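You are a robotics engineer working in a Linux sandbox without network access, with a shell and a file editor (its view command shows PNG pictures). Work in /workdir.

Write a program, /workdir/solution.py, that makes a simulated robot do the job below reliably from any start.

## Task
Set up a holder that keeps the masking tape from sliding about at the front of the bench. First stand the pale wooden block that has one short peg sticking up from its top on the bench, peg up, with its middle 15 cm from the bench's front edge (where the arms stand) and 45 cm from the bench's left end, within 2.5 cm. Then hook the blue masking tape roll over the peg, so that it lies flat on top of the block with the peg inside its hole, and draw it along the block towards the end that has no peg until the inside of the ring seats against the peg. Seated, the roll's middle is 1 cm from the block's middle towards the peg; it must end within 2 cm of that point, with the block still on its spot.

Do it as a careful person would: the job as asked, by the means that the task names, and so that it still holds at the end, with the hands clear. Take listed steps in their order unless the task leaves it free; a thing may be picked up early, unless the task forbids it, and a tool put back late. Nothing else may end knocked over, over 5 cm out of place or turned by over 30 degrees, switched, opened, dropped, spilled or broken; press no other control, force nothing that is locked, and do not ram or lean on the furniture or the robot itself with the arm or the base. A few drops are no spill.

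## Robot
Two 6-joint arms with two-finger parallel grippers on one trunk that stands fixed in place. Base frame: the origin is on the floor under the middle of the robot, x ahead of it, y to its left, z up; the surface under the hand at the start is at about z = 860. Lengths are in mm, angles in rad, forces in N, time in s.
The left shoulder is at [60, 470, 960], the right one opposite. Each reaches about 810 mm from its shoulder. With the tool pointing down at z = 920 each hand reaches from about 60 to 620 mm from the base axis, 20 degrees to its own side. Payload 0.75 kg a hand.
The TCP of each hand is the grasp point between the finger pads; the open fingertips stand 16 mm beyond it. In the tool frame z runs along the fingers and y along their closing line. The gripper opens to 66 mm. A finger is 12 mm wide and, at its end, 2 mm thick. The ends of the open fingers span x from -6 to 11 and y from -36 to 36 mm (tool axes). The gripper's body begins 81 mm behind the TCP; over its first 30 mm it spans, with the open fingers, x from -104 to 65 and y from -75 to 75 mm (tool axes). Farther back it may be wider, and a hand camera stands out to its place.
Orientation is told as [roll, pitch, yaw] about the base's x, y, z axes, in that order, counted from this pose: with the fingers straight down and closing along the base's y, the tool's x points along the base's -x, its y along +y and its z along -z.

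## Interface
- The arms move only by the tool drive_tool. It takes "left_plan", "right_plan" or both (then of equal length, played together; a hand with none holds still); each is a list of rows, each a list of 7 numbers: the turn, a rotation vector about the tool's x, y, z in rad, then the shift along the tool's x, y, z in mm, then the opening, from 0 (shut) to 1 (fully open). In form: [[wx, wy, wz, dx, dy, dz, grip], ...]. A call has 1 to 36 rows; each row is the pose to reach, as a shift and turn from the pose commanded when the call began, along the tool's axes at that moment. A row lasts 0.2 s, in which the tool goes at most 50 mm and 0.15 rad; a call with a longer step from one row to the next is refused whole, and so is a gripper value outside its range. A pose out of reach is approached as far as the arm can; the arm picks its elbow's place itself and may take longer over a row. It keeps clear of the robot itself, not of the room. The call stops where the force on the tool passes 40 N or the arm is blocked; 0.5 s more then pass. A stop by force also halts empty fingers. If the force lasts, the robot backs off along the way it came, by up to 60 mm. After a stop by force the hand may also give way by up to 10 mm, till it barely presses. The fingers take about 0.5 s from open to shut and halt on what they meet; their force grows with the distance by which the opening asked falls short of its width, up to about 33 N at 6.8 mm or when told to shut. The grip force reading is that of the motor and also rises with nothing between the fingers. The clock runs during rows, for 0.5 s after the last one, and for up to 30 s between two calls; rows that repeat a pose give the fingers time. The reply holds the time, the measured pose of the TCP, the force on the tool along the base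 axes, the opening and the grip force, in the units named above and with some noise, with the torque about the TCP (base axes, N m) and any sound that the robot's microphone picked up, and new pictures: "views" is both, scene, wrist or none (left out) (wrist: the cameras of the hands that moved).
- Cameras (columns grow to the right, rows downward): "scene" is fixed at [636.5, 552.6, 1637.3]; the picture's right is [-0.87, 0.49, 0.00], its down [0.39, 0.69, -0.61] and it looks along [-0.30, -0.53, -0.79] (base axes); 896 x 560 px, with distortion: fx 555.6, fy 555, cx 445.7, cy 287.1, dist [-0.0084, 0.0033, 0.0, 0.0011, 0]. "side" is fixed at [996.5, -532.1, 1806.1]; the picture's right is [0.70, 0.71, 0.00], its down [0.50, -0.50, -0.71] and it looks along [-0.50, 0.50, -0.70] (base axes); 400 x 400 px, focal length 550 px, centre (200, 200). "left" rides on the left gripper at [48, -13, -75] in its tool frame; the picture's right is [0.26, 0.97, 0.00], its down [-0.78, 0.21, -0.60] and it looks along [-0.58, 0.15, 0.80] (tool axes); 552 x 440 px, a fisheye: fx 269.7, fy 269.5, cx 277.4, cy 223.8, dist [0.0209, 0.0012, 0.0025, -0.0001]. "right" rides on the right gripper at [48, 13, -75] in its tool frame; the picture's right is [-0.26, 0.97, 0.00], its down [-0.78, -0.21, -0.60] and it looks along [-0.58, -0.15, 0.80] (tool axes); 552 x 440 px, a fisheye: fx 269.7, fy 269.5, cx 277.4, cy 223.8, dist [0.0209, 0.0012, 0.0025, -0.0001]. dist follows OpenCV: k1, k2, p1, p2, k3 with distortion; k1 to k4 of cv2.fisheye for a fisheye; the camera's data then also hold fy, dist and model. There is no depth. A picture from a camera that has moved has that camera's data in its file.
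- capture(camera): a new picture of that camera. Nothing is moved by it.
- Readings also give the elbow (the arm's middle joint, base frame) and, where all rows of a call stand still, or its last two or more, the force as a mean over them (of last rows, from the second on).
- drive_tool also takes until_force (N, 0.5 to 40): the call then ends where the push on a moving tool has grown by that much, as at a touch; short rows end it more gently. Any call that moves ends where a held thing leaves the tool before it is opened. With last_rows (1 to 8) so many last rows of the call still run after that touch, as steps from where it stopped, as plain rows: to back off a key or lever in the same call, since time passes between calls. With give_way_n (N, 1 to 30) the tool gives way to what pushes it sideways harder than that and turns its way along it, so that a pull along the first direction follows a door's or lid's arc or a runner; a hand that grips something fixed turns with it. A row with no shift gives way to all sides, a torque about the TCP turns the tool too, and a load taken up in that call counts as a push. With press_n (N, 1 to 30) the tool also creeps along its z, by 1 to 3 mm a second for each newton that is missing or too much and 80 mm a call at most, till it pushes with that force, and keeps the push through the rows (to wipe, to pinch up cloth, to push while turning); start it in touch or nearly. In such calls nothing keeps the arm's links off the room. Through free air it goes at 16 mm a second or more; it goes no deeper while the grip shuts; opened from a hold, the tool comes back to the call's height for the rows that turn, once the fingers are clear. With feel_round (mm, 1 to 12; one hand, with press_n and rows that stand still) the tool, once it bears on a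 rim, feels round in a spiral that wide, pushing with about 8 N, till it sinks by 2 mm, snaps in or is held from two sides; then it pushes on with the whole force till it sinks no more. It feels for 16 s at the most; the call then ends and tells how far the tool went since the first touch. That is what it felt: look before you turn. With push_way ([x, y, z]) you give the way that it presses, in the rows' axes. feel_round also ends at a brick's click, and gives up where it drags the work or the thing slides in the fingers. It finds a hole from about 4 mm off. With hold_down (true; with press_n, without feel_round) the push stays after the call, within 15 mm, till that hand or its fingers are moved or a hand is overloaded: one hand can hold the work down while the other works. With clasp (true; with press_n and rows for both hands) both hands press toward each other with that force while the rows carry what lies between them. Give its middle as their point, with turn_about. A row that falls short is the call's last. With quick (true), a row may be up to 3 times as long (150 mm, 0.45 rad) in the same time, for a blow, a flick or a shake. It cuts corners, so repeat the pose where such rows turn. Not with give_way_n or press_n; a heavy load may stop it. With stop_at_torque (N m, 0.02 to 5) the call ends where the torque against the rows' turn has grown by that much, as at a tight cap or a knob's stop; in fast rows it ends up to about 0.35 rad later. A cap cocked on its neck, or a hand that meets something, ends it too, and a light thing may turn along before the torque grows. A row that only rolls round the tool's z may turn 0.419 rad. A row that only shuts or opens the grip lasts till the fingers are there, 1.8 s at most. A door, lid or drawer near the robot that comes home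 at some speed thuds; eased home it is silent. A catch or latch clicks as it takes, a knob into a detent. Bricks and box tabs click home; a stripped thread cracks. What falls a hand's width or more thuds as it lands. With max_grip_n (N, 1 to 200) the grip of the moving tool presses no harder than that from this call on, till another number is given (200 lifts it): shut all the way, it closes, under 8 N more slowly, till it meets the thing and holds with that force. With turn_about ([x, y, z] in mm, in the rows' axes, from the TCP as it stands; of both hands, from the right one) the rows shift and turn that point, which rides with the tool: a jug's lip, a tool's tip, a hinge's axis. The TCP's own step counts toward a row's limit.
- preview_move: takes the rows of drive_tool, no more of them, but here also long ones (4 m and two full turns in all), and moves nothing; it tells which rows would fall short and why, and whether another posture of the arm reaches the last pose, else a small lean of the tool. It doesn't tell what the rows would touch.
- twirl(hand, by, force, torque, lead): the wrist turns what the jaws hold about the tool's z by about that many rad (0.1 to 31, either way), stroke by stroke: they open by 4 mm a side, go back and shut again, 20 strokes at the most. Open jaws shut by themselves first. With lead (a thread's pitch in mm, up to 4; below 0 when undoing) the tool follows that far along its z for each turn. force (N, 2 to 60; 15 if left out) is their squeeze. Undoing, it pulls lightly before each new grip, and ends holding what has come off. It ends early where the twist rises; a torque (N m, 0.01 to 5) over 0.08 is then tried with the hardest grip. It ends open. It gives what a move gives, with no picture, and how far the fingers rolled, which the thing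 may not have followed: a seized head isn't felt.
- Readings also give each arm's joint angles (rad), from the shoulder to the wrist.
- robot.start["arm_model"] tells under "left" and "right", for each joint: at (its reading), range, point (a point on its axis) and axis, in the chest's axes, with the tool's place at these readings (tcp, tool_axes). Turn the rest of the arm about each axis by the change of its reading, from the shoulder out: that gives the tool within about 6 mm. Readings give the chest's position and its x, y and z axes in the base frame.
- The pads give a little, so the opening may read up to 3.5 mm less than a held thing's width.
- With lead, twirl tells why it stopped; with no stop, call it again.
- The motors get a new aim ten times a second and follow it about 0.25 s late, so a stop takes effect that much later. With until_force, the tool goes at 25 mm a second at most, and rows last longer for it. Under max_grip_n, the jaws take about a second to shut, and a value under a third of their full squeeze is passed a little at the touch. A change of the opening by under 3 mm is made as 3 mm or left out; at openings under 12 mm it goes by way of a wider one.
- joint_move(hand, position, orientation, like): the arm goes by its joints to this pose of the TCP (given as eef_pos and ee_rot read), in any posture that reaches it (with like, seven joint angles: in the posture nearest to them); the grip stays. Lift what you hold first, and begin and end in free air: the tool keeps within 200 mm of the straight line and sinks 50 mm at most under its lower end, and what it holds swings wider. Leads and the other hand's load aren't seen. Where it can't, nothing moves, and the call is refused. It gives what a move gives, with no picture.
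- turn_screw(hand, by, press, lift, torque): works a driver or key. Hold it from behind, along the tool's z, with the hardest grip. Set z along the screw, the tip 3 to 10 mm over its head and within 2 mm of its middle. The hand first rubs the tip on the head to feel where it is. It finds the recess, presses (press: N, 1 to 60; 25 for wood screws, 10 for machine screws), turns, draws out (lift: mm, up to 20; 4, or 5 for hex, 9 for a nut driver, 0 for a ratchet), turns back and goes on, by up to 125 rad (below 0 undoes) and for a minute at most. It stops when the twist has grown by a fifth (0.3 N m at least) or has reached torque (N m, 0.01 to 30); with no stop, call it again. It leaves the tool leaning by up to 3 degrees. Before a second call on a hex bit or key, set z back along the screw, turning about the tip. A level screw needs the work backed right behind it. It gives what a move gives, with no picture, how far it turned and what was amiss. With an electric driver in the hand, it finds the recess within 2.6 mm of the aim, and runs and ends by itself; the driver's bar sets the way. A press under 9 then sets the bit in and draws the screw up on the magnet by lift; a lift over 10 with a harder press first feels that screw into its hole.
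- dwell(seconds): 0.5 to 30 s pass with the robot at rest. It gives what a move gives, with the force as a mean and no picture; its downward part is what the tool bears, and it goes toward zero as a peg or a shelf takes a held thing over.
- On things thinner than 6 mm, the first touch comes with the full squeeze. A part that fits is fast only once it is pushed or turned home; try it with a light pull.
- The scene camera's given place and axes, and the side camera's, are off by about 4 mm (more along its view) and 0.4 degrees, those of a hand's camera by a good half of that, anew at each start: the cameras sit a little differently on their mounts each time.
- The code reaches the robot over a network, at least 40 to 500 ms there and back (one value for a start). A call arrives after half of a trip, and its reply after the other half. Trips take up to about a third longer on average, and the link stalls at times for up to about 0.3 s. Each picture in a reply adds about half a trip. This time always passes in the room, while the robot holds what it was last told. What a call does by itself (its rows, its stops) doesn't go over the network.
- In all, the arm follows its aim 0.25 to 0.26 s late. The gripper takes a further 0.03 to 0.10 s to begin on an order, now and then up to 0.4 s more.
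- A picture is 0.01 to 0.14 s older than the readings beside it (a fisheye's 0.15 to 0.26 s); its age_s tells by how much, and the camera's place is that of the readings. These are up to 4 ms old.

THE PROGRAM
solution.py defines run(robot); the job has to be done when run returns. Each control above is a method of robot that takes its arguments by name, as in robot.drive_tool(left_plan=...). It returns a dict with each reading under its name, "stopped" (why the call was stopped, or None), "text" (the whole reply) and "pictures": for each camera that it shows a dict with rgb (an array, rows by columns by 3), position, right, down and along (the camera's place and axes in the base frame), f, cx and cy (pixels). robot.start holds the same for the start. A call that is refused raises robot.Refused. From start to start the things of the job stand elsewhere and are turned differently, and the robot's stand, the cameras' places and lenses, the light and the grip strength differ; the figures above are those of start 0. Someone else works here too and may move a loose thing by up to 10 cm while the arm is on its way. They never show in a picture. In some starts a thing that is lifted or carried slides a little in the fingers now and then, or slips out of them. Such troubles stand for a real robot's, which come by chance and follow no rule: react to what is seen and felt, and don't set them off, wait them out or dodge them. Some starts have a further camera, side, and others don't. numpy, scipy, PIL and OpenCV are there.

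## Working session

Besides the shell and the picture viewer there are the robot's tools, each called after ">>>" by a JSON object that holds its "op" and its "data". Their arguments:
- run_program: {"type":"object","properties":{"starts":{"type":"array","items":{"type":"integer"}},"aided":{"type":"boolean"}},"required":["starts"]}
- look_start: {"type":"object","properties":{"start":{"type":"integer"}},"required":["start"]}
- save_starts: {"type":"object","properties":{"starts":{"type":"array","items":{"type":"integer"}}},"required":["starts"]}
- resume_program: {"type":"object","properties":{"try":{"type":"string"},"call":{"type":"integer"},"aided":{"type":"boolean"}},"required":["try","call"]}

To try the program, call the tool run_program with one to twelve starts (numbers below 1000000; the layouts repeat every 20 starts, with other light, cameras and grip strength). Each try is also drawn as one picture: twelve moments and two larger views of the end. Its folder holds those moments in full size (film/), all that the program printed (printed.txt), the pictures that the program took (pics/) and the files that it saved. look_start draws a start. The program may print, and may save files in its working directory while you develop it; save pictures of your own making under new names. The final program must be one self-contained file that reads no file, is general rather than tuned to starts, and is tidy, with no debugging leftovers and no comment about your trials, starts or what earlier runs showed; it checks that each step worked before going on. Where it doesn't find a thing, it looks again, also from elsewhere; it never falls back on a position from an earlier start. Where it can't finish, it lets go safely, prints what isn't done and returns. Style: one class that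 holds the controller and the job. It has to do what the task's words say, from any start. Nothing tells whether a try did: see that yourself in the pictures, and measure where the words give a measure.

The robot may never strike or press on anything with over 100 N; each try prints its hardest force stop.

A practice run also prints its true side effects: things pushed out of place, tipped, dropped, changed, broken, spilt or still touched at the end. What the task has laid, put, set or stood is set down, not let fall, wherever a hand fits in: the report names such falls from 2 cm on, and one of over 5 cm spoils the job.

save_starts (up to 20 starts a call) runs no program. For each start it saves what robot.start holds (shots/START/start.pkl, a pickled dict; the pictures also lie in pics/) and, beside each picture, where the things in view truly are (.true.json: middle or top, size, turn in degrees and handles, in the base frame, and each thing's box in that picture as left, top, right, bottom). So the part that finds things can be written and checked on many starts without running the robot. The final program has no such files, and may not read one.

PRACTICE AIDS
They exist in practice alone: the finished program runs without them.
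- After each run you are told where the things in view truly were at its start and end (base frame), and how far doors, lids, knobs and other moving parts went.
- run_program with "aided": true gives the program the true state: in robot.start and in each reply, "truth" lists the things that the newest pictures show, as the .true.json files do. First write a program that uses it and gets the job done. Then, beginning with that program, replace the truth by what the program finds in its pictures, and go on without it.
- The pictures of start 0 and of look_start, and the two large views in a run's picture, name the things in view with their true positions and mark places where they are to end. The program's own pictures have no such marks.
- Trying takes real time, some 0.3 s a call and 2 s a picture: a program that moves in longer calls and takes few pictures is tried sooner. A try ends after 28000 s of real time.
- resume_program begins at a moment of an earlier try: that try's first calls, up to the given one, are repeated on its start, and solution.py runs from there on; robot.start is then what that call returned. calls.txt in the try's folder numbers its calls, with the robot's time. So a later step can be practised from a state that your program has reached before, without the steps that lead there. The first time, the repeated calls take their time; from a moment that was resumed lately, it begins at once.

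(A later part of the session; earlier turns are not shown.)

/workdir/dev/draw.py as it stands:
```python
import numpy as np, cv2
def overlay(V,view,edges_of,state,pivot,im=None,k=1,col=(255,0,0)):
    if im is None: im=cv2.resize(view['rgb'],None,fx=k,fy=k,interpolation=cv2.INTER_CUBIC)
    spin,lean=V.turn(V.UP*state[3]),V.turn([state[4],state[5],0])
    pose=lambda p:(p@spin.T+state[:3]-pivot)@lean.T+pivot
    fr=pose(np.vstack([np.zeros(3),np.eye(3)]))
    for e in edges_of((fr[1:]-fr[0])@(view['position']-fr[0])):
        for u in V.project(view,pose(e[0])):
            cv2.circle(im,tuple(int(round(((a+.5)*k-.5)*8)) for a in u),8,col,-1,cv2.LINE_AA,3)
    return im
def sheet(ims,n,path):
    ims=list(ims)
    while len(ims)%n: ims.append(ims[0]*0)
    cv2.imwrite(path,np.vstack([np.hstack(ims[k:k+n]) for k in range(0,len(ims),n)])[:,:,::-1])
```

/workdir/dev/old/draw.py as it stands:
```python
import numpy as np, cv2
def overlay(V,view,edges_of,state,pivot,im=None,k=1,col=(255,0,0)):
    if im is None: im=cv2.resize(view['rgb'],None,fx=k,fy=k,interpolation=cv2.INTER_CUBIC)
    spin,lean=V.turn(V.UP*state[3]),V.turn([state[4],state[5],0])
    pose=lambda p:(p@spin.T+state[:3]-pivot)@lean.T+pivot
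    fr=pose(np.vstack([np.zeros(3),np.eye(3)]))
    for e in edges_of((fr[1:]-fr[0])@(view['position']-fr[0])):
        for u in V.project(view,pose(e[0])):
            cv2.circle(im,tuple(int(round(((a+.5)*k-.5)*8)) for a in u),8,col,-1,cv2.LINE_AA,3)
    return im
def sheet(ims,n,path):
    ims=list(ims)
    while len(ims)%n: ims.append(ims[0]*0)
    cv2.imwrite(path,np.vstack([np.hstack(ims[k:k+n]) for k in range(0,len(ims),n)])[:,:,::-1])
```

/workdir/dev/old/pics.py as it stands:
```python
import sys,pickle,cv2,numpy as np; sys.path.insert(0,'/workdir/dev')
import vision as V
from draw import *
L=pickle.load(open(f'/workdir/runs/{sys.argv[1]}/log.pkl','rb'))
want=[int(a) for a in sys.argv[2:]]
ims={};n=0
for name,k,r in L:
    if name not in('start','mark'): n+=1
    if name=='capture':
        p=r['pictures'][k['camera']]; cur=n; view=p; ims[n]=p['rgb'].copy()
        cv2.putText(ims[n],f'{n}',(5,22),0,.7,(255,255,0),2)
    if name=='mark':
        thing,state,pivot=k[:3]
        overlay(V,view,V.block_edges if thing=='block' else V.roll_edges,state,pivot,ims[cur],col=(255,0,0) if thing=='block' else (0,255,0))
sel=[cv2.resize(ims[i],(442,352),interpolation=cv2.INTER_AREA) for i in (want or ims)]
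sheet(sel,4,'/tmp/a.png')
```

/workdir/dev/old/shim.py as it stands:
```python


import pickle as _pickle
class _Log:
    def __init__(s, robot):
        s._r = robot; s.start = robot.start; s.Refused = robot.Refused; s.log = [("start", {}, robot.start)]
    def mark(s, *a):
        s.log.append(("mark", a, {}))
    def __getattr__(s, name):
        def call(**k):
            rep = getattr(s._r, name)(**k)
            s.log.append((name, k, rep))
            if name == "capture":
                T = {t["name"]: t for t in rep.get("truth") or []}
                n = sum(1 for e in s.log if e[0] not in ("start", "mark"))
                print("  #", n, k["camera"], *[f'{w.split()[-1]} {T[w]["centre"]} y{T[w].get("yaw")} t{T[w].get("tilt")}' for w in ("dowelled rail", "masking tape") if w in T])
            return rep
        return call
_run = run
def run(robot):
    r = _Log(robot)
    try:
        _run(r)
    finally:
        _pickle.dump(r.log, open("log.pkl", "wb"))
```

```bash
cd /workdir; cat dev/job.py; cat dev/shim.py
```

```text
class TapeHolder:
    """Works one hand at a time. A step that goes wrong raises RuntimeError and is begun afresh."""

    def __init__(self, robot):
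        self.robot = robot
        self.reading = dict(robot.start)
        self.fixed_cameras = [name for name in ("scene", "side") if name in robot.start["pictures"]]
        self.hand = "left"
        self.opening = FULL_GAP
        self.aim = {hand: self.read_axes(hand) for hand in SIDES}  # as last commanded
        self.lean = dict.fromkeys(SIDES, np.eye(3))  # how the hand's readings tilt what is level
        self.load = None  # the held thing's name, and its foot and axes in the tool's frame
        self.origin = None  # where the held thing was picked up
        self.spot = self.block = None
        self.to_do = "the block is not on its spot, and the roll is not hooked on"

    # Readings

    def read_axes(self, hand):
        return Rotation.from_euler("xyz", self.reading[hand + "_ee_rot"]).as_matrix() @ FINGERS_DOWN

    @property
    def tcp(self):
        return np.array(self.reading[self.hand + "_eef_pos"])

    @property
    def axes(self):
        return self.lean[self.hand].T @ self.read_axes(self.hand)

    @property
    def gap(self):
        return self.reading[self.hand + "_finger_gap"]

    @property
    def load_pose(self):
        _, foot, axes = self.load
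        return pose_from(self.tcp + self.axes @ foot, self.axes @ axes)

    def note_load(self, thing, pose):
        self.load = thing, self.axes.T @ (pose[:3] - self.tcp), self.axes.T @ axes_of(pose)

    def hold_for(self, pose):
        """The tool's position and axes that put the held thing at this pose."""
        _, foot, axes = self.load
        axes = axes_of(pose) @ axes.T
        return pose[:3] - axes @ foot, axes

    def strain(self, hand, position, axes):
        """The share of the arm's reach or of its wrist's roll that a pose takes, whichever is more."""
        model = self.robot.start["arm_model"][hand]
        shoulder, elbow, wrist = np.array(model["point"])[[1, 3, 5]]
        reach = np.linalg.norm(elbow - shoulder) + np.linalg.norm(wrist - elbow)
        arm = (position - axes[:, 2] * np.linalg.norm(model["tcp"] - wrist)
               - self.reading["chest position"] - shoulder)
        yaw = np.arctan2(-axes[0, 1], axes[1, 1])
        roll = wrap(yaw - np.arctan2(arm[1], arm[0]))
        return max(np.linalg.norm(arm) / (0.97 * reach), abs(roll) / 2.85)

    def can_reach(self, hand, thing, poses, twist, tilt):
        return all(self.strain(hand, *grip_pose(thing, pose, twist, tilt)) < 1 for pose in poses)

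    # Moving

    def shift(self, offset, axes=None, step=30.0, rest=0):
        """Move the commanded pose on by offset, and turn it by as much as the tool is off axes."""
        aim = self.aim[self.hand]
        spin = np.zeros(3) if axes is None else Rotation.from_matrix(self.axes.T @ axes).as_rotvec()
        count = min(int(max(np.linalg.norm(offset) / step, np.linalg.norm(spin) / 0.12)) + 1, 36 - rest)
        shares = [*np.arange(1, count + 1) / count, *[1.0] * rest]
        rows = [[*(spin * s).tolist(), *(offset @ aim * s).tolist(), self.opening / FULL_GAP] for s in shares]
        reply = self.robot.drive_tool(**{self.hand + "_plan": rows})
        self.reading.update(reply)
        fell_short = reply["stopped"] or "out of reach" in reply["text"]
        self.aim[self.hand] = self.read_axes(self.hand) if fell_short else aim @ turn(spin)
        if self.load is not None and self.gap < WIDTHS[self.load[0]] / 2:
            thing, self.load = self.load[0], None
            raise RuntimeError(f"the {thing} slipped out of the fingers")
        if reply["stopped"]:
            raise RuntimeError(f"the {self.hand} hand was stopped ({reply['stopped']})")

    def move(self, position, axes, within=2.0, step=30.0):
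        """Go to a pose. The soft joints stop short of it, so what is left is commanded again."""
        for _ in range(8):
            angle = Rotation.from_matrix(self.axes.T @ axes).magnitude()
            if np.linalg.norm(position - self.tcp) < within and angle < 0.01 * within:
                return
            self.shift(position - self.tcp, axes, step)
        if np.linalg.norm(position - self.tcp) > within + 6:
            raise RuntimeError(f"the {self.hand} hand did not get to {np.round(position)}")

    def grip(self, opening):
        self.opening = opening
        self.shift(np.zeros(3), rest=2)

    def rise_to(self, z):
        if self.tcp[2] < z:
            self.move(np.array([*self.tcp[:2], z]), self.axes, 5.0, 15.0)

    def lower(self, position, axes):
        """Go straight down in shrinking steps, to position or till something is in the way."""
        stalled = 0.0
        while (height := self.tcp[2] - position[2]) > 1.0 and stalled < 26:
            drop = min(max(0.5 * height, min(height, 6.0)), 20.0)
            self.shift(position + UP * (height - drop) - self.tcp, axes, 10.0)
            sunk = position[2] + height - self.tcp[2]
            stalled = stalled + drop - sunk if sunk < 0.5 * drop else 0.0

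    def park(self):
        """Take the empty hand up and to its side, out of the cameras' way."""
        side = SIDES[self.hand]
        self.rise_to(BENCH_Z + 120)
        self.opening = FULL_GAP
        self.move(np.array([270.0, side * 400, BENCH_Z + 220]), tool_axes(-side * PARK_YAW), 20.0, 45.0)

    # Looking

    def view(self, camera):
        if camera in SIDES:
            self.reading.update(self.robot.dwell(seconds=0.5))  # the picture lags the readings
        view = study(self.robot.capture(camera=camera)["pictures"][camera])
        if camera not in SIDES:
            return view
        view = without_fingers(view, self.tcp, self.read_axes(camera), self.gap)
        return turned_view(view, self.tcp, self.lean[camera].T)

    def level_on(self, pose):
        """Use a thing that lies flat as the hand's spirit level; returns its corrected pose."""
        self.lean[self.hand] = self.lean[self.hand] @ lean_of(pose)
        return level_pose(self.tcp + lean_of(pose).T @ (pose[:3] - self.tcp), pose[3])

    def see_load(self):
        """See how the held thing sits in the fingers now; returns the view."""
        view, thing = self.view(self.hand), self.load[0]
        pose = find(view, thing, self.load_pose, NEARBY, TILTED)
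        if pose is not None:
            self.note_load(thing, pose)
        elif thing == "roll":
            raise RuntimeError("the roll is not where it should be in the fingers")
        return view

    def see_holder(self, block, roll, tilt):
        """Poses of the block and of the roll on it, seen from above; None if they are not there."""
        self.opening = FULL_GAP
        position, axes = grip_pose("roll", roll, 0.0, tilt)
        for offset in ([-45, -15, 80], [-70, 10, 120], [-20, 0, 60]):
            self.move(position + offset, axes, 6.0)
            view = self.view(self.hand)
            seen = find(view, "roll", roll, 50, NEARLY_LEVEL)
            if seen is None:
                continue
            view = turned_view(view, self.tcp, lean_of(seen).T)
            seen = self.level_on(seen)
            guess = level_pose([*(block + seen - roll)[:2], seen[2] - BLOCK_HEIGHT], block[3])
            under = find(without_roll(view, seen), "block", guess, NEARBY, LEVEL, 0.6)
            if under is not None:
                return under, level_pose(seen, under[3] - np.pi / 2)
        return None

    def locate(self, thing, roll=None):
        """Look for a thing past the roll, with the fixed cameras and then the hands'; may be None."""
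        def seen_by(camera, near, radius, freedom):
            view = self.view(camera)
            view = view if roll is None else without_roll(view, roll)
            return view, find(view, thing, level_pose([*near, BENCH_Z]), radius, freedom)

        for camera in self.fixed_cameras:
            view, pose = seen_by(camera, (420, 50), 450, ANYHOW if thing == "roll" else LEVEL)
            if pose is not None and lies_flat(pose):
                z = BENCH_Z if on_bench(pose) else BENCH_Z + BLOCK_HEIGHT
                sight = pose[:3] - view["position"]
                return level_pose(pose[:3] + sight * (z - pose[2]) / sight[2], pose[3])
            if pose is not None:
                return pose
        for hand in sorted(SIDES, reverse=thing == "block"):
            self.hand = hand
            for x, y in ((320, 330), (320, 110), (420, 150), (450, 330)):
                self.move(np.array([x, SIDES[hand] * y, BENCH_Z + 220]), tool_axes(0), 15.0)
                _, pose = seen_by(hand, self.tcp[:2] + [60, 0], 220, NEARLY_LEVEL)
                if pose is not None:
                    pose = self.level_on(pose) if lies_flat(pose) else pose
                    break
            self.park()
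            if pose is not None:
                return pose
        return None

    def views_about(self, roll):
        """Views aligned on the roll, each with the most that its yaw may be off: fixed ones first."""
        for camera in self.fixed_cameras:
            yield aligned_on_roll(self.view(camera), roll, LEVEL), 0.0
        self.hand = "left"
        for offset in ([-40, 130, 200], [-110, 60, 220], [-40, 220, 220]):
            self.move(roll[:3] + offset, tool_axes(-0.25, 0.1), 15.0)
            yield aligned_on_roll(self.view("left"), roll, NEARLY_LEVEL), 0.16

    def find_spot(self, roll):
        """The block's pose at its spot: along the front edge, with the peg to the right."""
        front, spans = None, []
        for count, (view, leeway) in enumerate(self.views_about(roll), 1):
            if view is not None and front is None:
                front = find_bench_edge(view, (300, 50), 300, 200, np.pi, 0.16)
            if view is not None and front is not None:
                end = find_bench_edge(view, (front[0] + 200, 500), 190, 300, front[3] - np.pi / 2, leeway)
                spans += [] if end is None else [-inward(end, roll[:3])[0]]
            if count >= len(self.fixed_cameras) and spans and (np.ptp(spans) < 15 or len(spans) > 2):
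                self.park()
                along = inward(front, roll[:3])[1] + FROM_LEFT - np.median(spans)
                return level_pose(outward(front, [-FROM_FRONT, along, 0]), wrap(front[3] + np.pi / 2))
        raise RuntimeError("the bench's front edge or left end is nowhere to be seen")

    # Handling

    def straddle(self, thing, pose, twist, tilt, hovers, above=0.0):
        """Bring the open fingers down astride a thing; returns its pose as the hand sees it."""
        self.opening = OPENINGS[thing]
        level = lies_flat(pose)
        for height in (*hovers, LOW_HOVER, LOW_HOVER):
            low = height == LOW_HOVER
            position, axes = grip_pose(thing, pose, twist, tilt)
            self.move(position + UP * height, axes, 3.0 if low else 8.0)
            seen = find(self.view(self.hand), thing, pose, 130, NEARLY_LEVEL if level else TILTED, 0.55)
            if seen is None:
                raise RuntimeError(f"the {self.hand} hand does not see the {thing}")
            seen = self.level_on(seen) if level else seen
            pose, drift = seen, flat(seen - pose)
            if drift > (15 if low else 45):
                raise RuntimeError(f"the {thing} has been moved")
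            if low and drift < 4:
                break
        position, axes = grip_pose(thing, raised(pose, above), twist, tilt)
        self.lower(position, axes)
        if self.tcp[2] > position[2] + 5:
            raise RuntimeError(f"something keeps the fingers from the {thing}")
        return pose

    def take(self, thing, surveyed, twist, tilt):
        """Grip a thing; returns how the hand's sight of it differs from the surveyed pose."""
        pose = self.straddle(thing, surveyed, twist, tilt, (HIGH_HOVER, LOW_HOVER))
        self.grip(0.0)
        if not -5 < self.gap - WIDTHS[thing] < 4:
            raise RuntimeError(f"the fingers missed the {thing}")
        self.origin = pose
        self.note_load(thing, pose)
        self.see_load()
        return np.array([*(pose[:3] - surveyed[:3]), wrap(pose[3] - surveyed[3]), 0, 0])

    def take_roll(self, roll, stops):
        """Grip the roll's wall where the fingers are clear of the block, in reach of the stops too."""
        self.hand = "left"
        for yaw in np.radians([-150, -120, -180, -90, -60, -30]):
            pose = np.array([*roll[:3], yaw, *roll[4:]])
            fingers = outward(pose, np.linspace([0, -22, 0], [0, -74, 0], 5))
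            if roll[2] < BENCH_Z + BLOCK_HEIGHT:
                clear = min(clearance(self.block, point) for point in fingers) > 18
            else:
                clear = min(flat(inward(self.block, point) - [PEG_OFFSET, 0, 0]) for point in fingers) > 30
            for tilt in TILTS:
                if clear and self.can_reach("left", "roll", [raised(pose, HIGH_HOVER), *stops], 0.0, tilt):
                    return self.take("roll", pose, 0.0, tilt)
        raise RuntimeError("the roll is out of reach")

    def carry(self, pose):
        """Lift the held thing to the height of this pose, and then bring it there."""
        self.rise_to(self.tcp[2] + pose[2] - self.load_pose[2])
        self.see_load()
        self.move(*self.hold_for(pose), 5.0, 20.0)

    def set_down(self, pose):
        """Lower the held thing to this pose and on, till it sinks no more."""
        position, axes = self.hold_for(pose)
        self.lower(position + UP * 4, axes)
        stalled = 0.0
        while stalled < 7 and self.tcp[2] > position[2] - 20:
            before = self.tcp[2]
            self.shift(-3 * UP)
            sunk = before - self.tcp[2]
            stalled = stalled + 3 - sunk if sunk < 1.5 else 0.0
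        self.shift(UP * stalled)

    def place(self, pose, height):
        """Carry the held thing at this height over the pose, set it down there and let go."""
        self.carry(raised(pose, height))
        self.see_load()
        self.set_down(pose)
        self.see_load()
        if abs(self.load_pose[2] - pose[2]) > 12 or not lies_flat(self.load_pose):
            raise RuntimeError(f"the {self.load[0]} has not come down flat")
        self.let_go()

    def let_go(self):
        opening = FULL_GAP if self.load is None else OPENINGS[self.load[0]]
        self.load = None
        self.grip(opening)
        self.park()

    def recover(self):
        """Put a held thing back, or else down where it is, and clear the hand away."""
        for put_back in (True, False, False):
            try:
                if self.load is not None:
                    if put_back:
                        height = CARRY_HEIGHT if self.load[0] == "block" else BLOCK_HEIGHT + OVER_PEG
                        self.rise_to(self.tcp[2] + 25)
                        self.carry(raised(self.origin, height))
                    self.set_down(self.origin if put_back else
                                  level_pose([*self.load_pose[:2], BENCH_Z], self.load_pose[3]))
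                return self.let_go()
            except (RuntimeError, self.robot.Refused) as trouble:
                print(f"While clearing the hand away: {trouble}.")

    # The job

    def plan_block_move(self, roll):
        """(hand, twist, tilt, stop) to bring the block farthest towards its spot, or None."""
        way = self.spot - self.block
        way[3] = np.clip(wrap(way[3]), -0.8, 0.8)
        for share in np.linspace(1, 0.2, 17):
            path = [self.block + part * way for part in np.linspace(0, share, 8)]
            room = [room_to_handle(pose, roll) for pose in path]
            # The longer the way, the less exactly the block comes down.
            if min(room) < 2 or room[-1] < 5 + 0.08 * share * flat(way):
                continue
            held = [raised(self.block, HIGH_HOVER), *(raised(pose, CARRY_HEIGHT) for pose in path)]
            for tilt in TILTS:
                for hand, twist in (("right", 0.0), ("left", np.pi), ("right", np.pi), ("left", 0.0)):
                    if self.can_reach(hand, "block", held, twist, tilt):
                        return hand, twist, tilt, path[-1]
        return None

    def move_block(self, roll):
        plan = self.plan_block_move(roll)
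        if plan is not None:
            self.hand, twist, tilt, stop = plan
            self.place(stop + self.take("block", self.block, twist, tilt), CARRY_HEIGHT)
        elif min(room_to_handle(pose, roll) for pose in np.linspace(self.block, self.spot, 8)) < 30:
            self.move_roll_aside(roll)
        else:
            raise RuntimeError("the block is out of reach")

    def move_roll_aside(self, roll):
        left = np.clip(inward(self.spot, self.block[:3])[0], -150, 0) - 210
        aside = level_pose(outward(self.spot, [left, -30, 0]), np.radians(-150))
        height = BLOCK_HEIGHT + OVER_PEG
        self.place(aside + self.take_roll(roll, [raised(aside, height)]), height)

    def hook_roll(self, roll):
        """Lay the roll on the block, round the peg."""
        block = self.block + self.take_roll(roll, [lookout(self.block), raised(landing(self.block), OVER_PEG)])
        self.carry(lookout(block))
        view = self.see_load()
        block = find(without_roll(view, self.load_pose), "block", block, 30, NEARLY_LEVEL, 0.6)
        if block is None:
            raise RuntimeError("the block is not where it was")
        self.place(landing(level_pose(block, block[3])), OVER_PEG)

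    def draw_roll(self, block, roll, tilt):
        """With one finger in its hole, draw the loose roll along the block till it meets the peg."""
        seen = self.straddle("roll", roll, 0.0, tilt, (LOW_HOVER,), above=5.0)
        axes = self.axes
        for count in range(14):
            seen = find(self.view(self.hand), "roll", seen, NEARBY, NEARLY_LEVEL)
            if seen is None:
                raise RuntimeError("the roll does not follow the finger")
            if count == 0:
                block = level_pose(block + seen - roll, block[3])
            way = way_to_seat(block, seen)
            if way < -1:
                break
            along = inward(block, self.tcp)[0] - min(way + 2, 10)
            self.shift(outward(block, [along, 0, BLOCK_HEIGHT + 28]) - self.tcp, axes, 3.0)
        self.move(self.tcp + heading(block[3]) * 8, axes, 3.0)
        self.rise_to(self.tcp[2] + LOW_HOVER)
        return block, level_pose(seen, roll[3])

    def seat_roll(self, roll):
        """Seat a roll that lies on the block; False if it turns out not to lie round the peg."""
        self.hand = "left"
        holder = self.block, level_pose(roll, self.block[3] - np.pi / 2)
        tilt = next((tilt for tilt in TILTS if self.can_reach(
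            "left", "roll", [raised(holder[1], LOW_HOVER)], 0.0, tilt)), TILTS[-1])
        for _ in range(4):
            holder = self.see_holder(*holder, tilt)
            hooked = holder is not None and play_at_peg(*holder) > -4 and way_to_seat(*holder) < 40
            if not hooked or play_at_peg(*holder) < 2 and way_to_seat(*holder) < 5:
                self.park()
                return hooked
            holder = self.draw_roll(*holder, tilt)
        raise RuntimeError("the roll does not stay against the peg")

    def holder_is_on_spot(self):
        """With the hands away, see that the seated roll is where it belongs."""
        roll = self.locate("roll")
        return roll is not None and not on_bench(roll) and flat(roll - on_block(self.spot, SEAT)) < 19

    def advance(self, tolerance):
        """Look at the bench and do the next step; True once the job is done."""
        for hand in SIDES:
            self.hand = hand
            self.park()
        roll = self.locate("roll")
        if roll is None:
            raise RuntimeError("the roll is nowhere to be seen")
        if self.spot is None:
            self.block = self.spot = self.find_spot(roll)
        if lies_flat(roll) and not on_bench(roll):
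            self.to_do = "the roll is not seated against the peg with the block on its spot"
            if self.seat_roll(roll) and self.holder_is_on_spot():
                return True
            self.move_roll_aside(roll)
            return False
        self.to_do = "the block is not on its spot, and the roll is not hooked on"
        block = self.locate("block", roll)
        self.block = self.block if block is None else block
        if not on_bench(roll):
            self.move_roll_aside(roll)
        elif block is None:
            raise RuntimeError("the block is nowhere to be seen")
        elif flat(block - self.spot) > tolerance or abs(wrap(block[3] - self.spot[3])) > 0.2:
            self.move_block(roll)
        else:
            self.to_do = "the roll is not hooked on"
            self.hook_roll(roll)
        return False

    def run(self):
        for attempt in range(16):
            try:
                if self.advance(tolerance=min(7 + attempt, 14)):
                    print("Done: the block is on its spot and the roll is seated against the peg.")
                    return
            except (RuntimeError, self.robot.Refused) as trouble:
                print(f"Looking again, as {trouble}.")
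                self.recover()
        print(f"Not done: {self.to_do}.")


def run(robot):
    TapeHolder(robot).run()


# ---- development logging, not part of the final program ----
import pickle as _pickle, builtins as _b
_LOG = []
def _n(): return sum(1 for e in _LOG if e[0] not in ("start", "mark", "note"))
def _say(*a):
    _b.print(*a); _LOG.append(("note", a, {}))
class _Log:
    def __init__(s, robot):
        s._r = robot; s.start = robot.start; s.Refused = robot.Refused; _LOG.append(("start", {}, robot.start))
    def __getattr__(s, name):
        def call(**k):
            rep = getattr(s._r, name)(**k)
            _LOG.append((name, k, rep))
            if "out of reach" in rep.get("text", ""): _say("  #", _n(), "SHORT", [l for l in rep["text"].split("\n") if "out of reach" in l][0][-90:])
            if rep.get("stopped"): _say("  #", _n(), "STOPPED", rep["stopped"])
            if name == "capture":
                T = {t["name"]: t for t in rep.get("truth") or []}
                _say("  #", _n(), k["camera"], *[f'{w.split()[-1]} {[round(c) for c in T[w]["centre"]]} y{T[w].get("yaw")} t{T[w].get("tilt")}' for w in ("dowelled rail", "masking tape") if w in T], *([f'PEG {T["dowel peg"]["now"]}'] if T.get("dowel peg", {}).get("now", 0) > 0.3 else []))
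            return rep
        return call
_fit = fit_shape
def fit_shape(view, edges_of, guess, slack, reaches):
    out = _fit(view, edges_of, guess, slack, reaches)
    name = {block_edges: "block", roll_edges: "roll"}.get(edges_of, "edge")
    _LOG.append(("mark", (name, out, guess, slack, {k: v for k, v in view.items() if k in ("position", "right", "down", "along")}), {}))
    _say(f"      {name} vis {out[1]:.2f} match {out[2]:.2f}", np.round(out[0][:3], 1), np.round(np.degrees(out[0][3:]), 1))
    return out
def _trace(name):
    f = getattr(TapeHolder, name)
    def g(self, *a, **k):
        _say(f"> {name} #{_n()} {self.hand}", *[np.round(x, 2) if isinstance(x, (np.ndarray, float)) else x for x in a if not isinstance(x, dict)])
        out = f(self, *a, **k)
        if name in ("find_spot", "set_down", "take", "lower"): _say(f"< {name} #{_n()}", out if out is None else np.round(out, 2), "tcp", self.tcp, "gap", self.gap)
        if name == "see_holder" and out: _say(f"< holder play {play_at_peg(*out):.1f} way {way_to_seat(*out):.1f}")
        return out
    setattr(TapeHolder, name, g)
np.set_printoptions(suppress=True, linewidth=200)
for _m in ("find_spot", "take", "carry", "set_down", "move_block", "move_roll_aside", "hook_roll", "draw_roll", "seat_roll", "see_holder", "recover", "holder_is_on_spot"): _trace(_m)
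_run = run
def run(robot):
    try:
        _run(_Log(robot))
    finally:
        _b.print("calls", _n(), "time", [e[2].get("time_s") for e in _LOG if e[2].get("time_s")][-1])
        _pickle.dump(_LOG, open("log.pkl", "wb"))
```

```bash
cd /workdir/dev; cat logs.py pics.py calls.py common.py t8.py goals.py; ls ../runs; ls ../runs/008_start8
```

```text
import sys,pickle,cv2,numpy as np; sys.path.insert(0,'/workdir/dev')
from scipy.spatial.transform import Rotation
import vision as V
np.set_printoptions(suppress=True,linewidth=200,precision=1)
def captures(run):
    """n -> dict(pic, camera, reading, truth, marks)"""
    L=pickle.load(open(f'/workdir/runs/{run}/log.pkl','rb')); out={}; n=0; reading={}; cur=None; step=''
    for name,k,r in L:
        if name=='start': reading=dict(r); continue
        if name=='note':
            if str(k[0]).startswith('>'): step=k[0].split()[1]
            continue
        if name=='mark':
            if cur is not None: cur['marks'].append(k)
            continue
        n+=1
        if name=='capture':
            cur=out[n]=dict(pic=r['pictures'][k['camera']],camera=k['camera'],reading=dict(reading),truth={t['name']:t for t in r.get('truth') or []},marks=[],step=step)
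        else: reading.update(r)
    return out
def overlay(view,edges_of,pose,im,k=1,col=(255,0,0)):
    for e in edges_of(V.inward(pose,view['position'])):
        for u in V.project(view,V.outward(pose,e[0])):
            cv2.circle(im,tuple(int(round(((a+.5)*k-.5)*8)) for a in u),7,col,-1,cv2.LINE_AA,3)
    return im
def hand_view(c,cam=None):
    h=c['camera']; r=c['reading']; v=V.study(c['pic'])
    if h in V.SIDES:
        axes=Rotation.from_euler('xyz',r[h+'_ee_rot']).as_matrix()@V.FINGERS_DOWN
        v=V.without_fingers(v,np.array(r[h+'_eef_pos']),axes,r[h+'_finger_gap'])
    return dict(v,**(cam or {}))
def sheet(ims,n,path):
    ims=list(ims)
    while len(ims)%n: ims.append(ims[0]*0)
    cv2.imwrite(path,np.vstack([np.hstack(ims[k:k+n]) for k in range(0,len(ims),n)])[:,:,::-1])
from logs import *
# usage: pics.py [-r] cols run:n,n,n run:n
raw='-r' in sys.argv; args=[a for a in sys.argv[1:] if a!='-r']; cols=int(args[0]); ims=[]
for a in args[1:]:
    run,ns=a.split(':'); C=captures(run)
    for n in (map(int,ns.split(',')) if ns else C):
        c=C[n]; im=c['pic']['rgb'].copy()
        if not raw:
          for name,(pose,vis,match),guess,slack,cam in c['marks']:
            if name!='edge': overlay(dict(c['pic'],**cam),V.block_edges if name=='block' else V.roll_edges,pose,im,col=(255,0,0) if name=='block' else (0,255,0))
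        if im.shape[:2]!=(440,552): im=cv2.resize(im,(552,440),interpolation=cv2.INTER_AREA)
        cv2.putText(im,f'{run[4:]} {n}',(5,22),0,.6,(255,255,0),2); ims.append(im)
sheet(ims,cols,'/tmp/a.png')
import sys,pickle,numpy as np
np.set_printoptions(suppress=True,linewidth=220,precision=2)
L=pickle.load(open(f'/workdir/runs/{sys.argv[1]}/log.pkl','rb'))
a,b=int(sys.argv[2]),int(sys.argv[3]); n=0
for name,k,r in L:
    if name in('start','mark','note'):
        if name=='note' and a<=n<=b and len(sys.argv)>4: print(*k)
        continue
    n+=1
    if a<=n<=b:
        if name=='capture': print(n,'capture',k['camera'], r.get('time_s')); continue
        h='left' if 'left_plan' in k or k.get('hand')=='left' else 'right'
        rows=k.get(h+'_plan',[[0]*7])
        print(n,name[:5],h[0],len(rows),np.round(rows[-1],2),'->',r.get(h+'_eef_pos'),r.get(h+'_ee_rot'),r.get(h+'_finger_gap'),np.round(r.get(h+'_joint angles'),2),r.get('time_s'),(r.get('stopped') or '')[:40])
import pickle, json, numpy as np, cv2
def load(i):
    s=pickle.load(open(f'/workdir/shots/{i}/start.pkl','rb'))
    seen={}
    for c in s['pictures']:
        for t in json.load(open(f'/workdir/shots/{i}/pics/000_{c}.true.json'))['things']:
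            seen[t['name']]=t
    return s,seen
def project(p,X):
    X=np.asarray(X,float)-p['position']
    R=np.array([p['right'],p['down'],p['along']])
    c=X@R.T
    d=p.get('dist'); fy=p.get('fy',p['f'])
    if p.get('model')=='fisheye':
        r=np.hypot(c[...,0],c[...,1])+1e-9; th=np.arctan2(r,c[...,2])
        td=th*(1+d[0]*th**2+d[1]*th**4+d[2]*th**6+d[3]*th**8)
        x,y=c[...,0]*td/r,c[...,1]*td/r
    else:
        x,y=c[...,0]/c[...,2],c[...,1]/c[...,2]
        if d is not None:
            r2=x*x+y*y; k=1+d[0]*r2+d[1]*r2*r2+d[4]*r2**3
            x,y=x*k+2*d[2]*x*y+d[3]*(r2+2*x*x), y*k+d[2]*(r2+2*y*y)+2*d[3]*x*y
    return np.stack([p['f']*x+p['cx'],fy*y+p['cy']],-1)
def ortho(p,z,x0,x1,y0,y1,res):
    xs=np.arange(x1,x0,-res); ys=np.arange(y1,y0,-res)
    X,Y=np.meshgrid(xs,ys,indexing='ij')
    uv=project(p,np.stack([X,Y,np.full_like(X,z)],-1)).astype(np.float32)
    return cv2.remap(p['rgb'],uv[...,0],uv[...,1],cv2.INTER_CUBIC)
import sys; sys.path.insert(0,'/tmp')
from prog import *
from common import load
class R: pass
r=R(); r.start=load(25)[0]
T=TapeHolder(r)
for goal in ((470,0),(485,-10),(470,50),(420,0),(370,50)):
    b=level_pose([*goal,860],-np.pi/2)
    for name,off,dyaw in (('land',(0,0),0),('look',(-45,-80),0),('look',(-50,-60),0),('look-20',(-75,-55),-0.35),('look-30',(-85,-45),-0.5)):
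        p=on_block(b,LANDING)+[*off,0,dyaw,0,0]
        print(goal,name,off,[round(T.strain('left',*grip_pose('roll',raised(p,45),0,t)),3) for t in TILTS])
m=r.start['arm_model']['left']; print(m)
import sys; sys.path.insert(0,'/workdir/dev')
from common import load
import numpy as np
def goal(i):
    s,t=load(i%20); d=np.array(t['bench dog']['centre']); return np.array([d[0]-180,d[1]+25])
if __name__=='__main__':
    for i in range(60):
        s,t=load(i); print(i,goal(i),t['dowelled rail']['centre'],t.get('masking tape',{}).get('centre'),t.get('front of the bench',{}).get('top'),np.round(s['pictures']['scene']['position']),list(s['pictures']))
002_start0
003_start1
004_start1
007_start25
007_start47
007_start8
008_start16
008_start25
008_start39
008_start47
008_start5
008_start8
calls.txt
film
film.png
log.pkl
pics
printed.txt
solution.py
```

```bash
cd /workdir/dev; grep -n "#" ../runs/008_start39/printed.txt | grep -v "^.*>" | head -50
```

```text
1:  # 3 scene rail [414, -151, 880] y-90.0 t0 tape [479, 165, 872] y5.0 t0
4:  # 4 scene rail [414, -151, 880] y-90.0 t0 tape [479, 165, 872] y5.0 t0
8:  # 5 side rail [414, -151, 880] y-90.0 t0 tape [479, 165, 872] y5.0 t0
10:< find_spot #5 [420.18  -3.21 860.    -1.57   0.     0.  ] tcp [ 273.4 -398.4 1079.7] gap 66.0
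11:  # 6 scene rail [414, -151, 880] y-90.0 t0 tape [479, 165, 872] y5.0 t0
15:  # 9 right rail [414, -151, 880] y-90.0 t0 tape [479, 165, 872] y5.0 t0
17:  # 13 right rail [423, -250, 880] y-90.0 t0 tape [479, 165, 872] y5.0 t0
21:  # 18 scene rail [423, -250, 880] y-90.0 t0 tape [479, 165, 872] y5.0 t0
23:  # 19 scene rail [423, -250, 880] y-90.0 t0 tape [479, 165, 872] y5.0 t0
27:  # 22 right rail [423, -250, 880] y-90.0 t0 tape [479, 165, 872] y5.0 t0
29:  # 26 right rail [423, -250, 880] y-90.0 t0 tape [479, 165, 872] y5.0 t0
31:  # 34 right rail [423, -250, 880] y-90.0 t0 tape [479, 165, 872] y5.0 t0
34:< take #34 [-0.5   2.09  3.17  0.02  0.    0.  ] tcp [ 423.3 -249.5  891.9] gap 49.5
36:  # 38 right rail [425, -250, 915] y-90.0 t0 tape [479, 165, 872] y5.0 t0
39:  # 39 STOPPED stopped in row 4 (right hand): the held thing left the tool; the commanded pose is now the measured one
42:  # 44 scene rail [428, -229, 880] y-93.0 t0 tape [479, 165, 872] y5.0 t0
44:  # 45 scene rail [428, -229, 880] y-93.0 t0 tape [479, 165, 872] y5.0 t0
48:  # 49 right rail [428, -229, 880] y-93.0 t0 tape [479, 165, 872] y5.0 t0
50:  # 53 right rail [428, -229, 880] y-93.0 t0 tape [479, 165, 872] y5.0 t0
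52:  # 61 right rail [427, -229, 880] y-94.0 t0 tape [479, 165, 872] y5.0 t0
55:< take #61 [-0.73  1.59  3.53  0.02  0.    0.  ] tcp [ 427.9 -229.6  892.6] gap 49.5
57:  # 65 right rail [430, -230, 898] y-94.0 t2 tape [479, 165, 872] y5.0 t0
60:  # 69 right rail [421, -2, 893] y-90.0 t4 tape [479, 165, 872] y5.0 t0
64:< set_down #78 None tcp [420.5  -0.4 911.4] gap 49.5
65:  # 80 right rail [421, -2, 880] y-90.0 t0 tape [479, 165, 872] y5.0 t0
68:  # 81 SHORT w 1 (row 1: the arm can't take that pose from this posture; short by 0.0 mm and 0.087 rad)
69:  # 87 scene rail [421, -2, 880] y-90.0 t0 tape [479, 165, 872] y5.0 t0
71:  # 88 scene rail [421, -2, 880] y-90.0 t0 tape [479, 165, 872] y5.0 t0
75:  # 91 left rail [421, -2, 880] y-90.0 t0 tape [479, 165, 872] y5.0 t0
77:  # 95 left rail [421, -2, 880] y-90.0 t0 tape [479, 165, 872] y5.0 t0
79:  # 103 left rail [421, -2, 880] y-90.0 t0 tape [484, 164, 873] y11.0 t0
81:< take #103 [-0.66  1.13 -0.13 -0.    0.    0.  ] tcp [455.7 205.7 881.6] gap 15.3
83:  # 107 left rail [421, -2, 880] y-90.0 t0 tape [486, 165, 956] y12.0 t1
85:  # 111 left rail [421, -2, 880] y-90.0 t0 tape [344, -94, 943] y-36.0 t5
89:  # 114 left rail [421, -2, 880] y-90.0 t0 tape [344, -94, 954] y-36.0 t5
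91:  # 118 left rail [421, -2, 880] y-90.0 t0 tape [418, -28, 955] y-35.0 t1
94:< set_down #131 None tcp [429.5  16.3 936.3] gap 15.1
95:  # 133 left rail [422, -2, 880] y-90.0 t0 tape [418, -29, 913] y-35.0 t0
97:  # 139 scene rail [422, -2, 880] y-90.0 t0 tape [418, -29, 912] y-36.0 t0
101:  # 143 left rail [422, -2, 880] y-90.0 t0 tape [418, -29, 912] y-36.0 t0
106:  # 146 left rail [422, -2, 880] y-90.0 t0 tape [418, -29, 912] y-36.0 t0
108:  # 152 left rail [422, -2, 880] y-90.0 t0 tape [418, -29, 912] y-36.0 t0
110:  # 155 left rail [422, -2, 880] y-90.0 t0 tape [418, -29, 912] y-36.0 t0
112:  # 158 left rail [422, -2, 880] y-90.0 t0 tape [419, -23, 912] y-36.0 t0
114:  # 161 left rail [422, -2, 880] y-90.0 t0 tape [422, -14, 912] y-34.0 t0
116:  # 164 left rail [422, -2, 880] y-90.0 t0 tape [423, -10, 912] y-33.0 t0
118:  # 167 left rail [422, -2, 880] y-90.0 t0 tape [423, -8, 912] y-32.0 t0
121:  # 177 left rail [422, -1, 880] y-90.0 t0 tape [423, -8, 912] y-32.0 t0
127:  # 179 scene rail [422, -1, 880] y-90.0 t0 tape [423, -8, 912] y-32.0 t0
```

```bash
cd /workdir/dev; python3 pics.py 4 008_start39:34,61,65,69,80,13,111,133 008_start5:85,120,154 008_start25:109 2>&1 | tail -3; cat ../runs/008_start8/printed.txt | cut -c1-170 | head -90
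```

```text
  # 3 scene rail [401, -224, 880] y-90.0 t0 tape [473, 152, 872] y85.0 t0
      roll vis 0.96 match 1.00 [479.3 157.8 858.9] [ 0.  -0.5  0.8]
> find_spot #3 right [479.62 157.93 860.     0.     0.     0.  ]
  # 4 scene rail [401, -224, 880] y-90.0 t0 tape [473, 152, 872] y85.0 t0
      roll vis 0.96 match 1.00 [479.9 158.1 860. ] [ 0. -0.  0.]
      edge vis 1.00 match 1.00 [327.4  51.  860. ] [180.1   0.    0. ]
  # 5 side rail [401, -224, 880] y-90.0 t0 tape [473, 152, 872] y85.0 t0
      roll vis 1.00 match 1.00 [478.7 155.6 860. ] [-1.3  0.   0. ]
      edge vis 1.00 match 1.00 [455.5 453.9 860. ] [90.1 -0.   0. ]
< find_spot #5 [477.49   3.96 860.    -1.57   0.     0.  ] tcp [ 274.8 -396.2 1079.3] gap 66.0
  # 6 scene rail [401, -224, 880] y-90.0 t0 tape [473, 152, 872] y85.0 t0
      block vis 1.00 match 1.00 [ 408.3 -217.7  860. ] [-90.1  -0.    0. ]
> move_block #6 right [479.62 157.93 860.     0.     0.     0.  ]
> take #6 right block [ 408.3  -217.72  860.     -1.57    0.      0.  ] 0.0 0.44
  # 10 right rail [401, -224, 880] y-90.0 t0 tape [473, 152, 872] y85.0 t0
      block vis 1.00 match 1.00 [ 402.  -232.4  854.4] [-83.7  -3.5  -0.5]
  # 14 right rail [401, -224, 880] y-90.0 t0 tape [473, 152, 872] y85.0 t0
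      block vis 1.00 match 0.98 [ 398.7 -223.8  854.6] [-83.2   0.1  -0.1]
  # 22 right rail [401, -224, 880] y-90.0 t0 tape [473, 152, 872] y85.0 t0
      block vis 0.76 match 0.90 [ 396.7 -222.6  854.8] [-82.7   0.4   0.4]
      block vis 0.76 match 0.90 [ 396.7 -222.6  854.8] [-82.7   0.4   0.3]
< take #22 [-9.73 -6.2  -5.38  0.12  0.    0.  ] tcp [ 398.4 -222.6  884.4] gap 49.4
> carry #22 right [464.3  -13.32 889.62  -1.45   0.     0.  ]
  # 26 right rail [400, -224, 917] y-90.0 t1 tape [473, 152, 872] y85.0 t0
      block vis 0.83 match 0.36 [ 393.3 -223.8  888.8] [-78.1   0.1  -5.3]
      block vis 0.73 match 0.85 [ 396.9 -222.6  891. ] [-82.6   1.    0.1]
  # 30 right rail [465, -13, 917] y-88.0 t1 tape [473, 152, 872] y85.0 t0
      block vis 0.57 match 0.26 [455.7 -12.5 891.5] [-102.7    2.2  -12.5]
      block vis 0.74 match 0.84 [465.1 -12.8 890.1] [-82.9  -0.2   0.2]
> set_down #30 right [464.3  -13.32 854.62  -1.45   0.     0.  ]
< set_down #42 None tcp [467.1  -9.5 882.2] gap 49.4
  # 44 right rail [467, -10, 880] y-89.0 t0 tape [473, 152, 872] y85.0 t0
      block vis 0.74 match 0.27 [445.3 -14.  852.5] [-103.    -6.8    6.2]
      block vis 0.76 match 0.90 [466.3  -9.9 852.5] [-83.1  -0.2  -1.1]
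  # 51 scene rail [467, -10, 880] y-89.0 t0 tape [473, 152, 872] y85.0 t0
      roll vis 0.96 match 1.00 [479.4 157.8 859.3] [ 0.  -0.6  0.7]
  # 52 scene rail [467, -10, 880] y-89.0 t0 tape [473, 152, 872] y85.0 t0
      block vis 1.00 match 0.99 [473.7  -4.2 860. ] [-89.  -0.   0.]
> move_block #52 right [479.67 157.87 860.     0.     0.     0.  ]
> take #52 right block [473.67  -4.22 860.    -1.55   0.     0.  ] 0.0 0.61
  # 56 right rail [467, -10, 880] y-89.0 t0 tape [473, 152, 872] y85.0 t0
      block vis 1.00 match 1.00 [471.6  -9.1 851.6] [-83.9  -0.4  -1.5]
  # 65 right rail [517, -40, 880] y-90.0 t0 tape [473, 152, 872] y85.0 t0
      block vis 0.76 match 0.98 [519.4 -32.6 851.8] [-84.1   0.5  -1.1]
Looking again, as the block has been moved.
> recover #65 right
  # 70 scene rail [517, -40, 880] y-90.0 t0 tape [473, 152, 872] y85.0 t0
      roll vis 0.96 match 1.00 [479.3 157.8 858.9] [ 0.  -0.5  0.8]
  # 71 scene rail [517, -40, 880] y-90.0 t0 tape [473, 152, 872] y85.0 t0
      block vis 1.00 match 1.00 [524.3 -34.  860. ] [-89.7  -0.    0. ]
> move_block #71 right [479.63 157.92 860.     0.     0.     0.  ]
> move_roll_aside #71 right [479.63 157.92 860.     0.     0.     0.  ]
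> take #71 left roll [479.63 157.92 860.    -2.62   0.     0.  ] 0.0 0.26
  # 75 left rail [517, -40, 880] y-90.0 t0 tape [473, 152, 872] y85.0 t0
      roll vis 0.84 match 1.00 [481.1 161.2 857.2] [-150.1    0.9   -0.2]
  # 78 left rail [517, -40, 880] y-90.0 t0 tape [473, 152, 872] y85.0 t0
      roll vis 0.79 match 0.91 [481.2 157.9 858. ] [-150.1    0.5    0. ]
  # 86 left rail [517, -40, 880] y-90.0 t0 tape [479, 155, 874] y96.0 t2
      roll vis 0.51 match 0.99 [488.  159.1 860.6] [-150.2   -0.6   -1.4]
< take #86 [ 1.63 -0.72 -1.58 -0.    0.    0.  ] tcp [458.7 198.1 880.1] gap 16.5
> carry #86 left [448.72 213.19 941.42  -2.62   0.     0.  ]
  # 90 left rail [517, -40, 880] y-90.0 t0 tape [481, 156, 958] y96.0 t2
      roll vis 0.49 match 1.00 [489.2 160.2 944. ] [-150.2   -0.4   -1.4]
  # 94 left rail [517, -40, 880] y-90.0 t0 tape [439, 208, 959] y96.0 t1
      roll vis 0.52 match 0.99 [447.7 213.1 944.9] [-150.3   -0.4   -0.1]
> set_down #94 left [448.72 213.19 858.42  -2.62   0.     0.  ]
< set_down #106 None tcp [423.6 251.5 880.1] gap 16.5
  # 108 left rail [517, -40, 880] y-90.0 t0 tape [443, 209, 873] y96.0 t1
      roll vis 0.49 match 0.98 [451.7 212.7 859.6] [-150.6    0.1   -0.4]
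  # 113 scene rail [517, -40, 880] y-90.0 t0 tape [443, 209, 872] y96.0 t0
      roll vis 0.90 match 1.00 [449.7 215.1 859.5] [ 0.  -0.   0.7]
  # 114 scene rail [517, -40, 880] y-90.0 t0 tape [443, 209, 872] y96.0 t0
      block vis 1.00 match 1.00 [524.3 -34.  860. ] [-89.7  -0.    0. ]
> move_block #114 right [449.85 215.08 860.     0.     0.     0.  ]
Looking again, as the block is out of reach.
> recover #114 right
  # 116 scene rail [517, -40, 880] y-90.0 t0 tape [443, 209, 872] y96.0 t0
      roll vis 0.90 match 1.00 [449.6 215.  859.3] [ 0.  -0.1  0.8]
  # 117 scene rail [517, -40, 880] y-90.0 t0 tape [443, 209, 872] y96.0 t0
      block vis 1.00 match 1.00 [524.3 -34.1 860. ] [-89.7  -0.    0. ]
> move_block #117 right [449.81 215.05 860.     0.     0.     0.  ]
Looking again, as the block is out of reach.
> recover #117 right
  # 119 scene rail [517, -40, 880] y-90.0 t0 tape [443, 209, 872] y96.0 t0
      roll vis 0.90 match 1.00 [449.6 215.  859.3] [-0.  -0.   0.7]
  # 120 scene rail [517, -40, 880] y-90.0 t0 tape [443, 209, 872] y96.0 t0
      block vis 1.00 match 1.00 [524.3 -34.1 860. ] [-89.7  -0.    0. ]
> move_block #120 right [449.84 215.07 860.    -0.     0.     0.  ]
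Looking again, as the block is out of reach.
> recover #120 right
```

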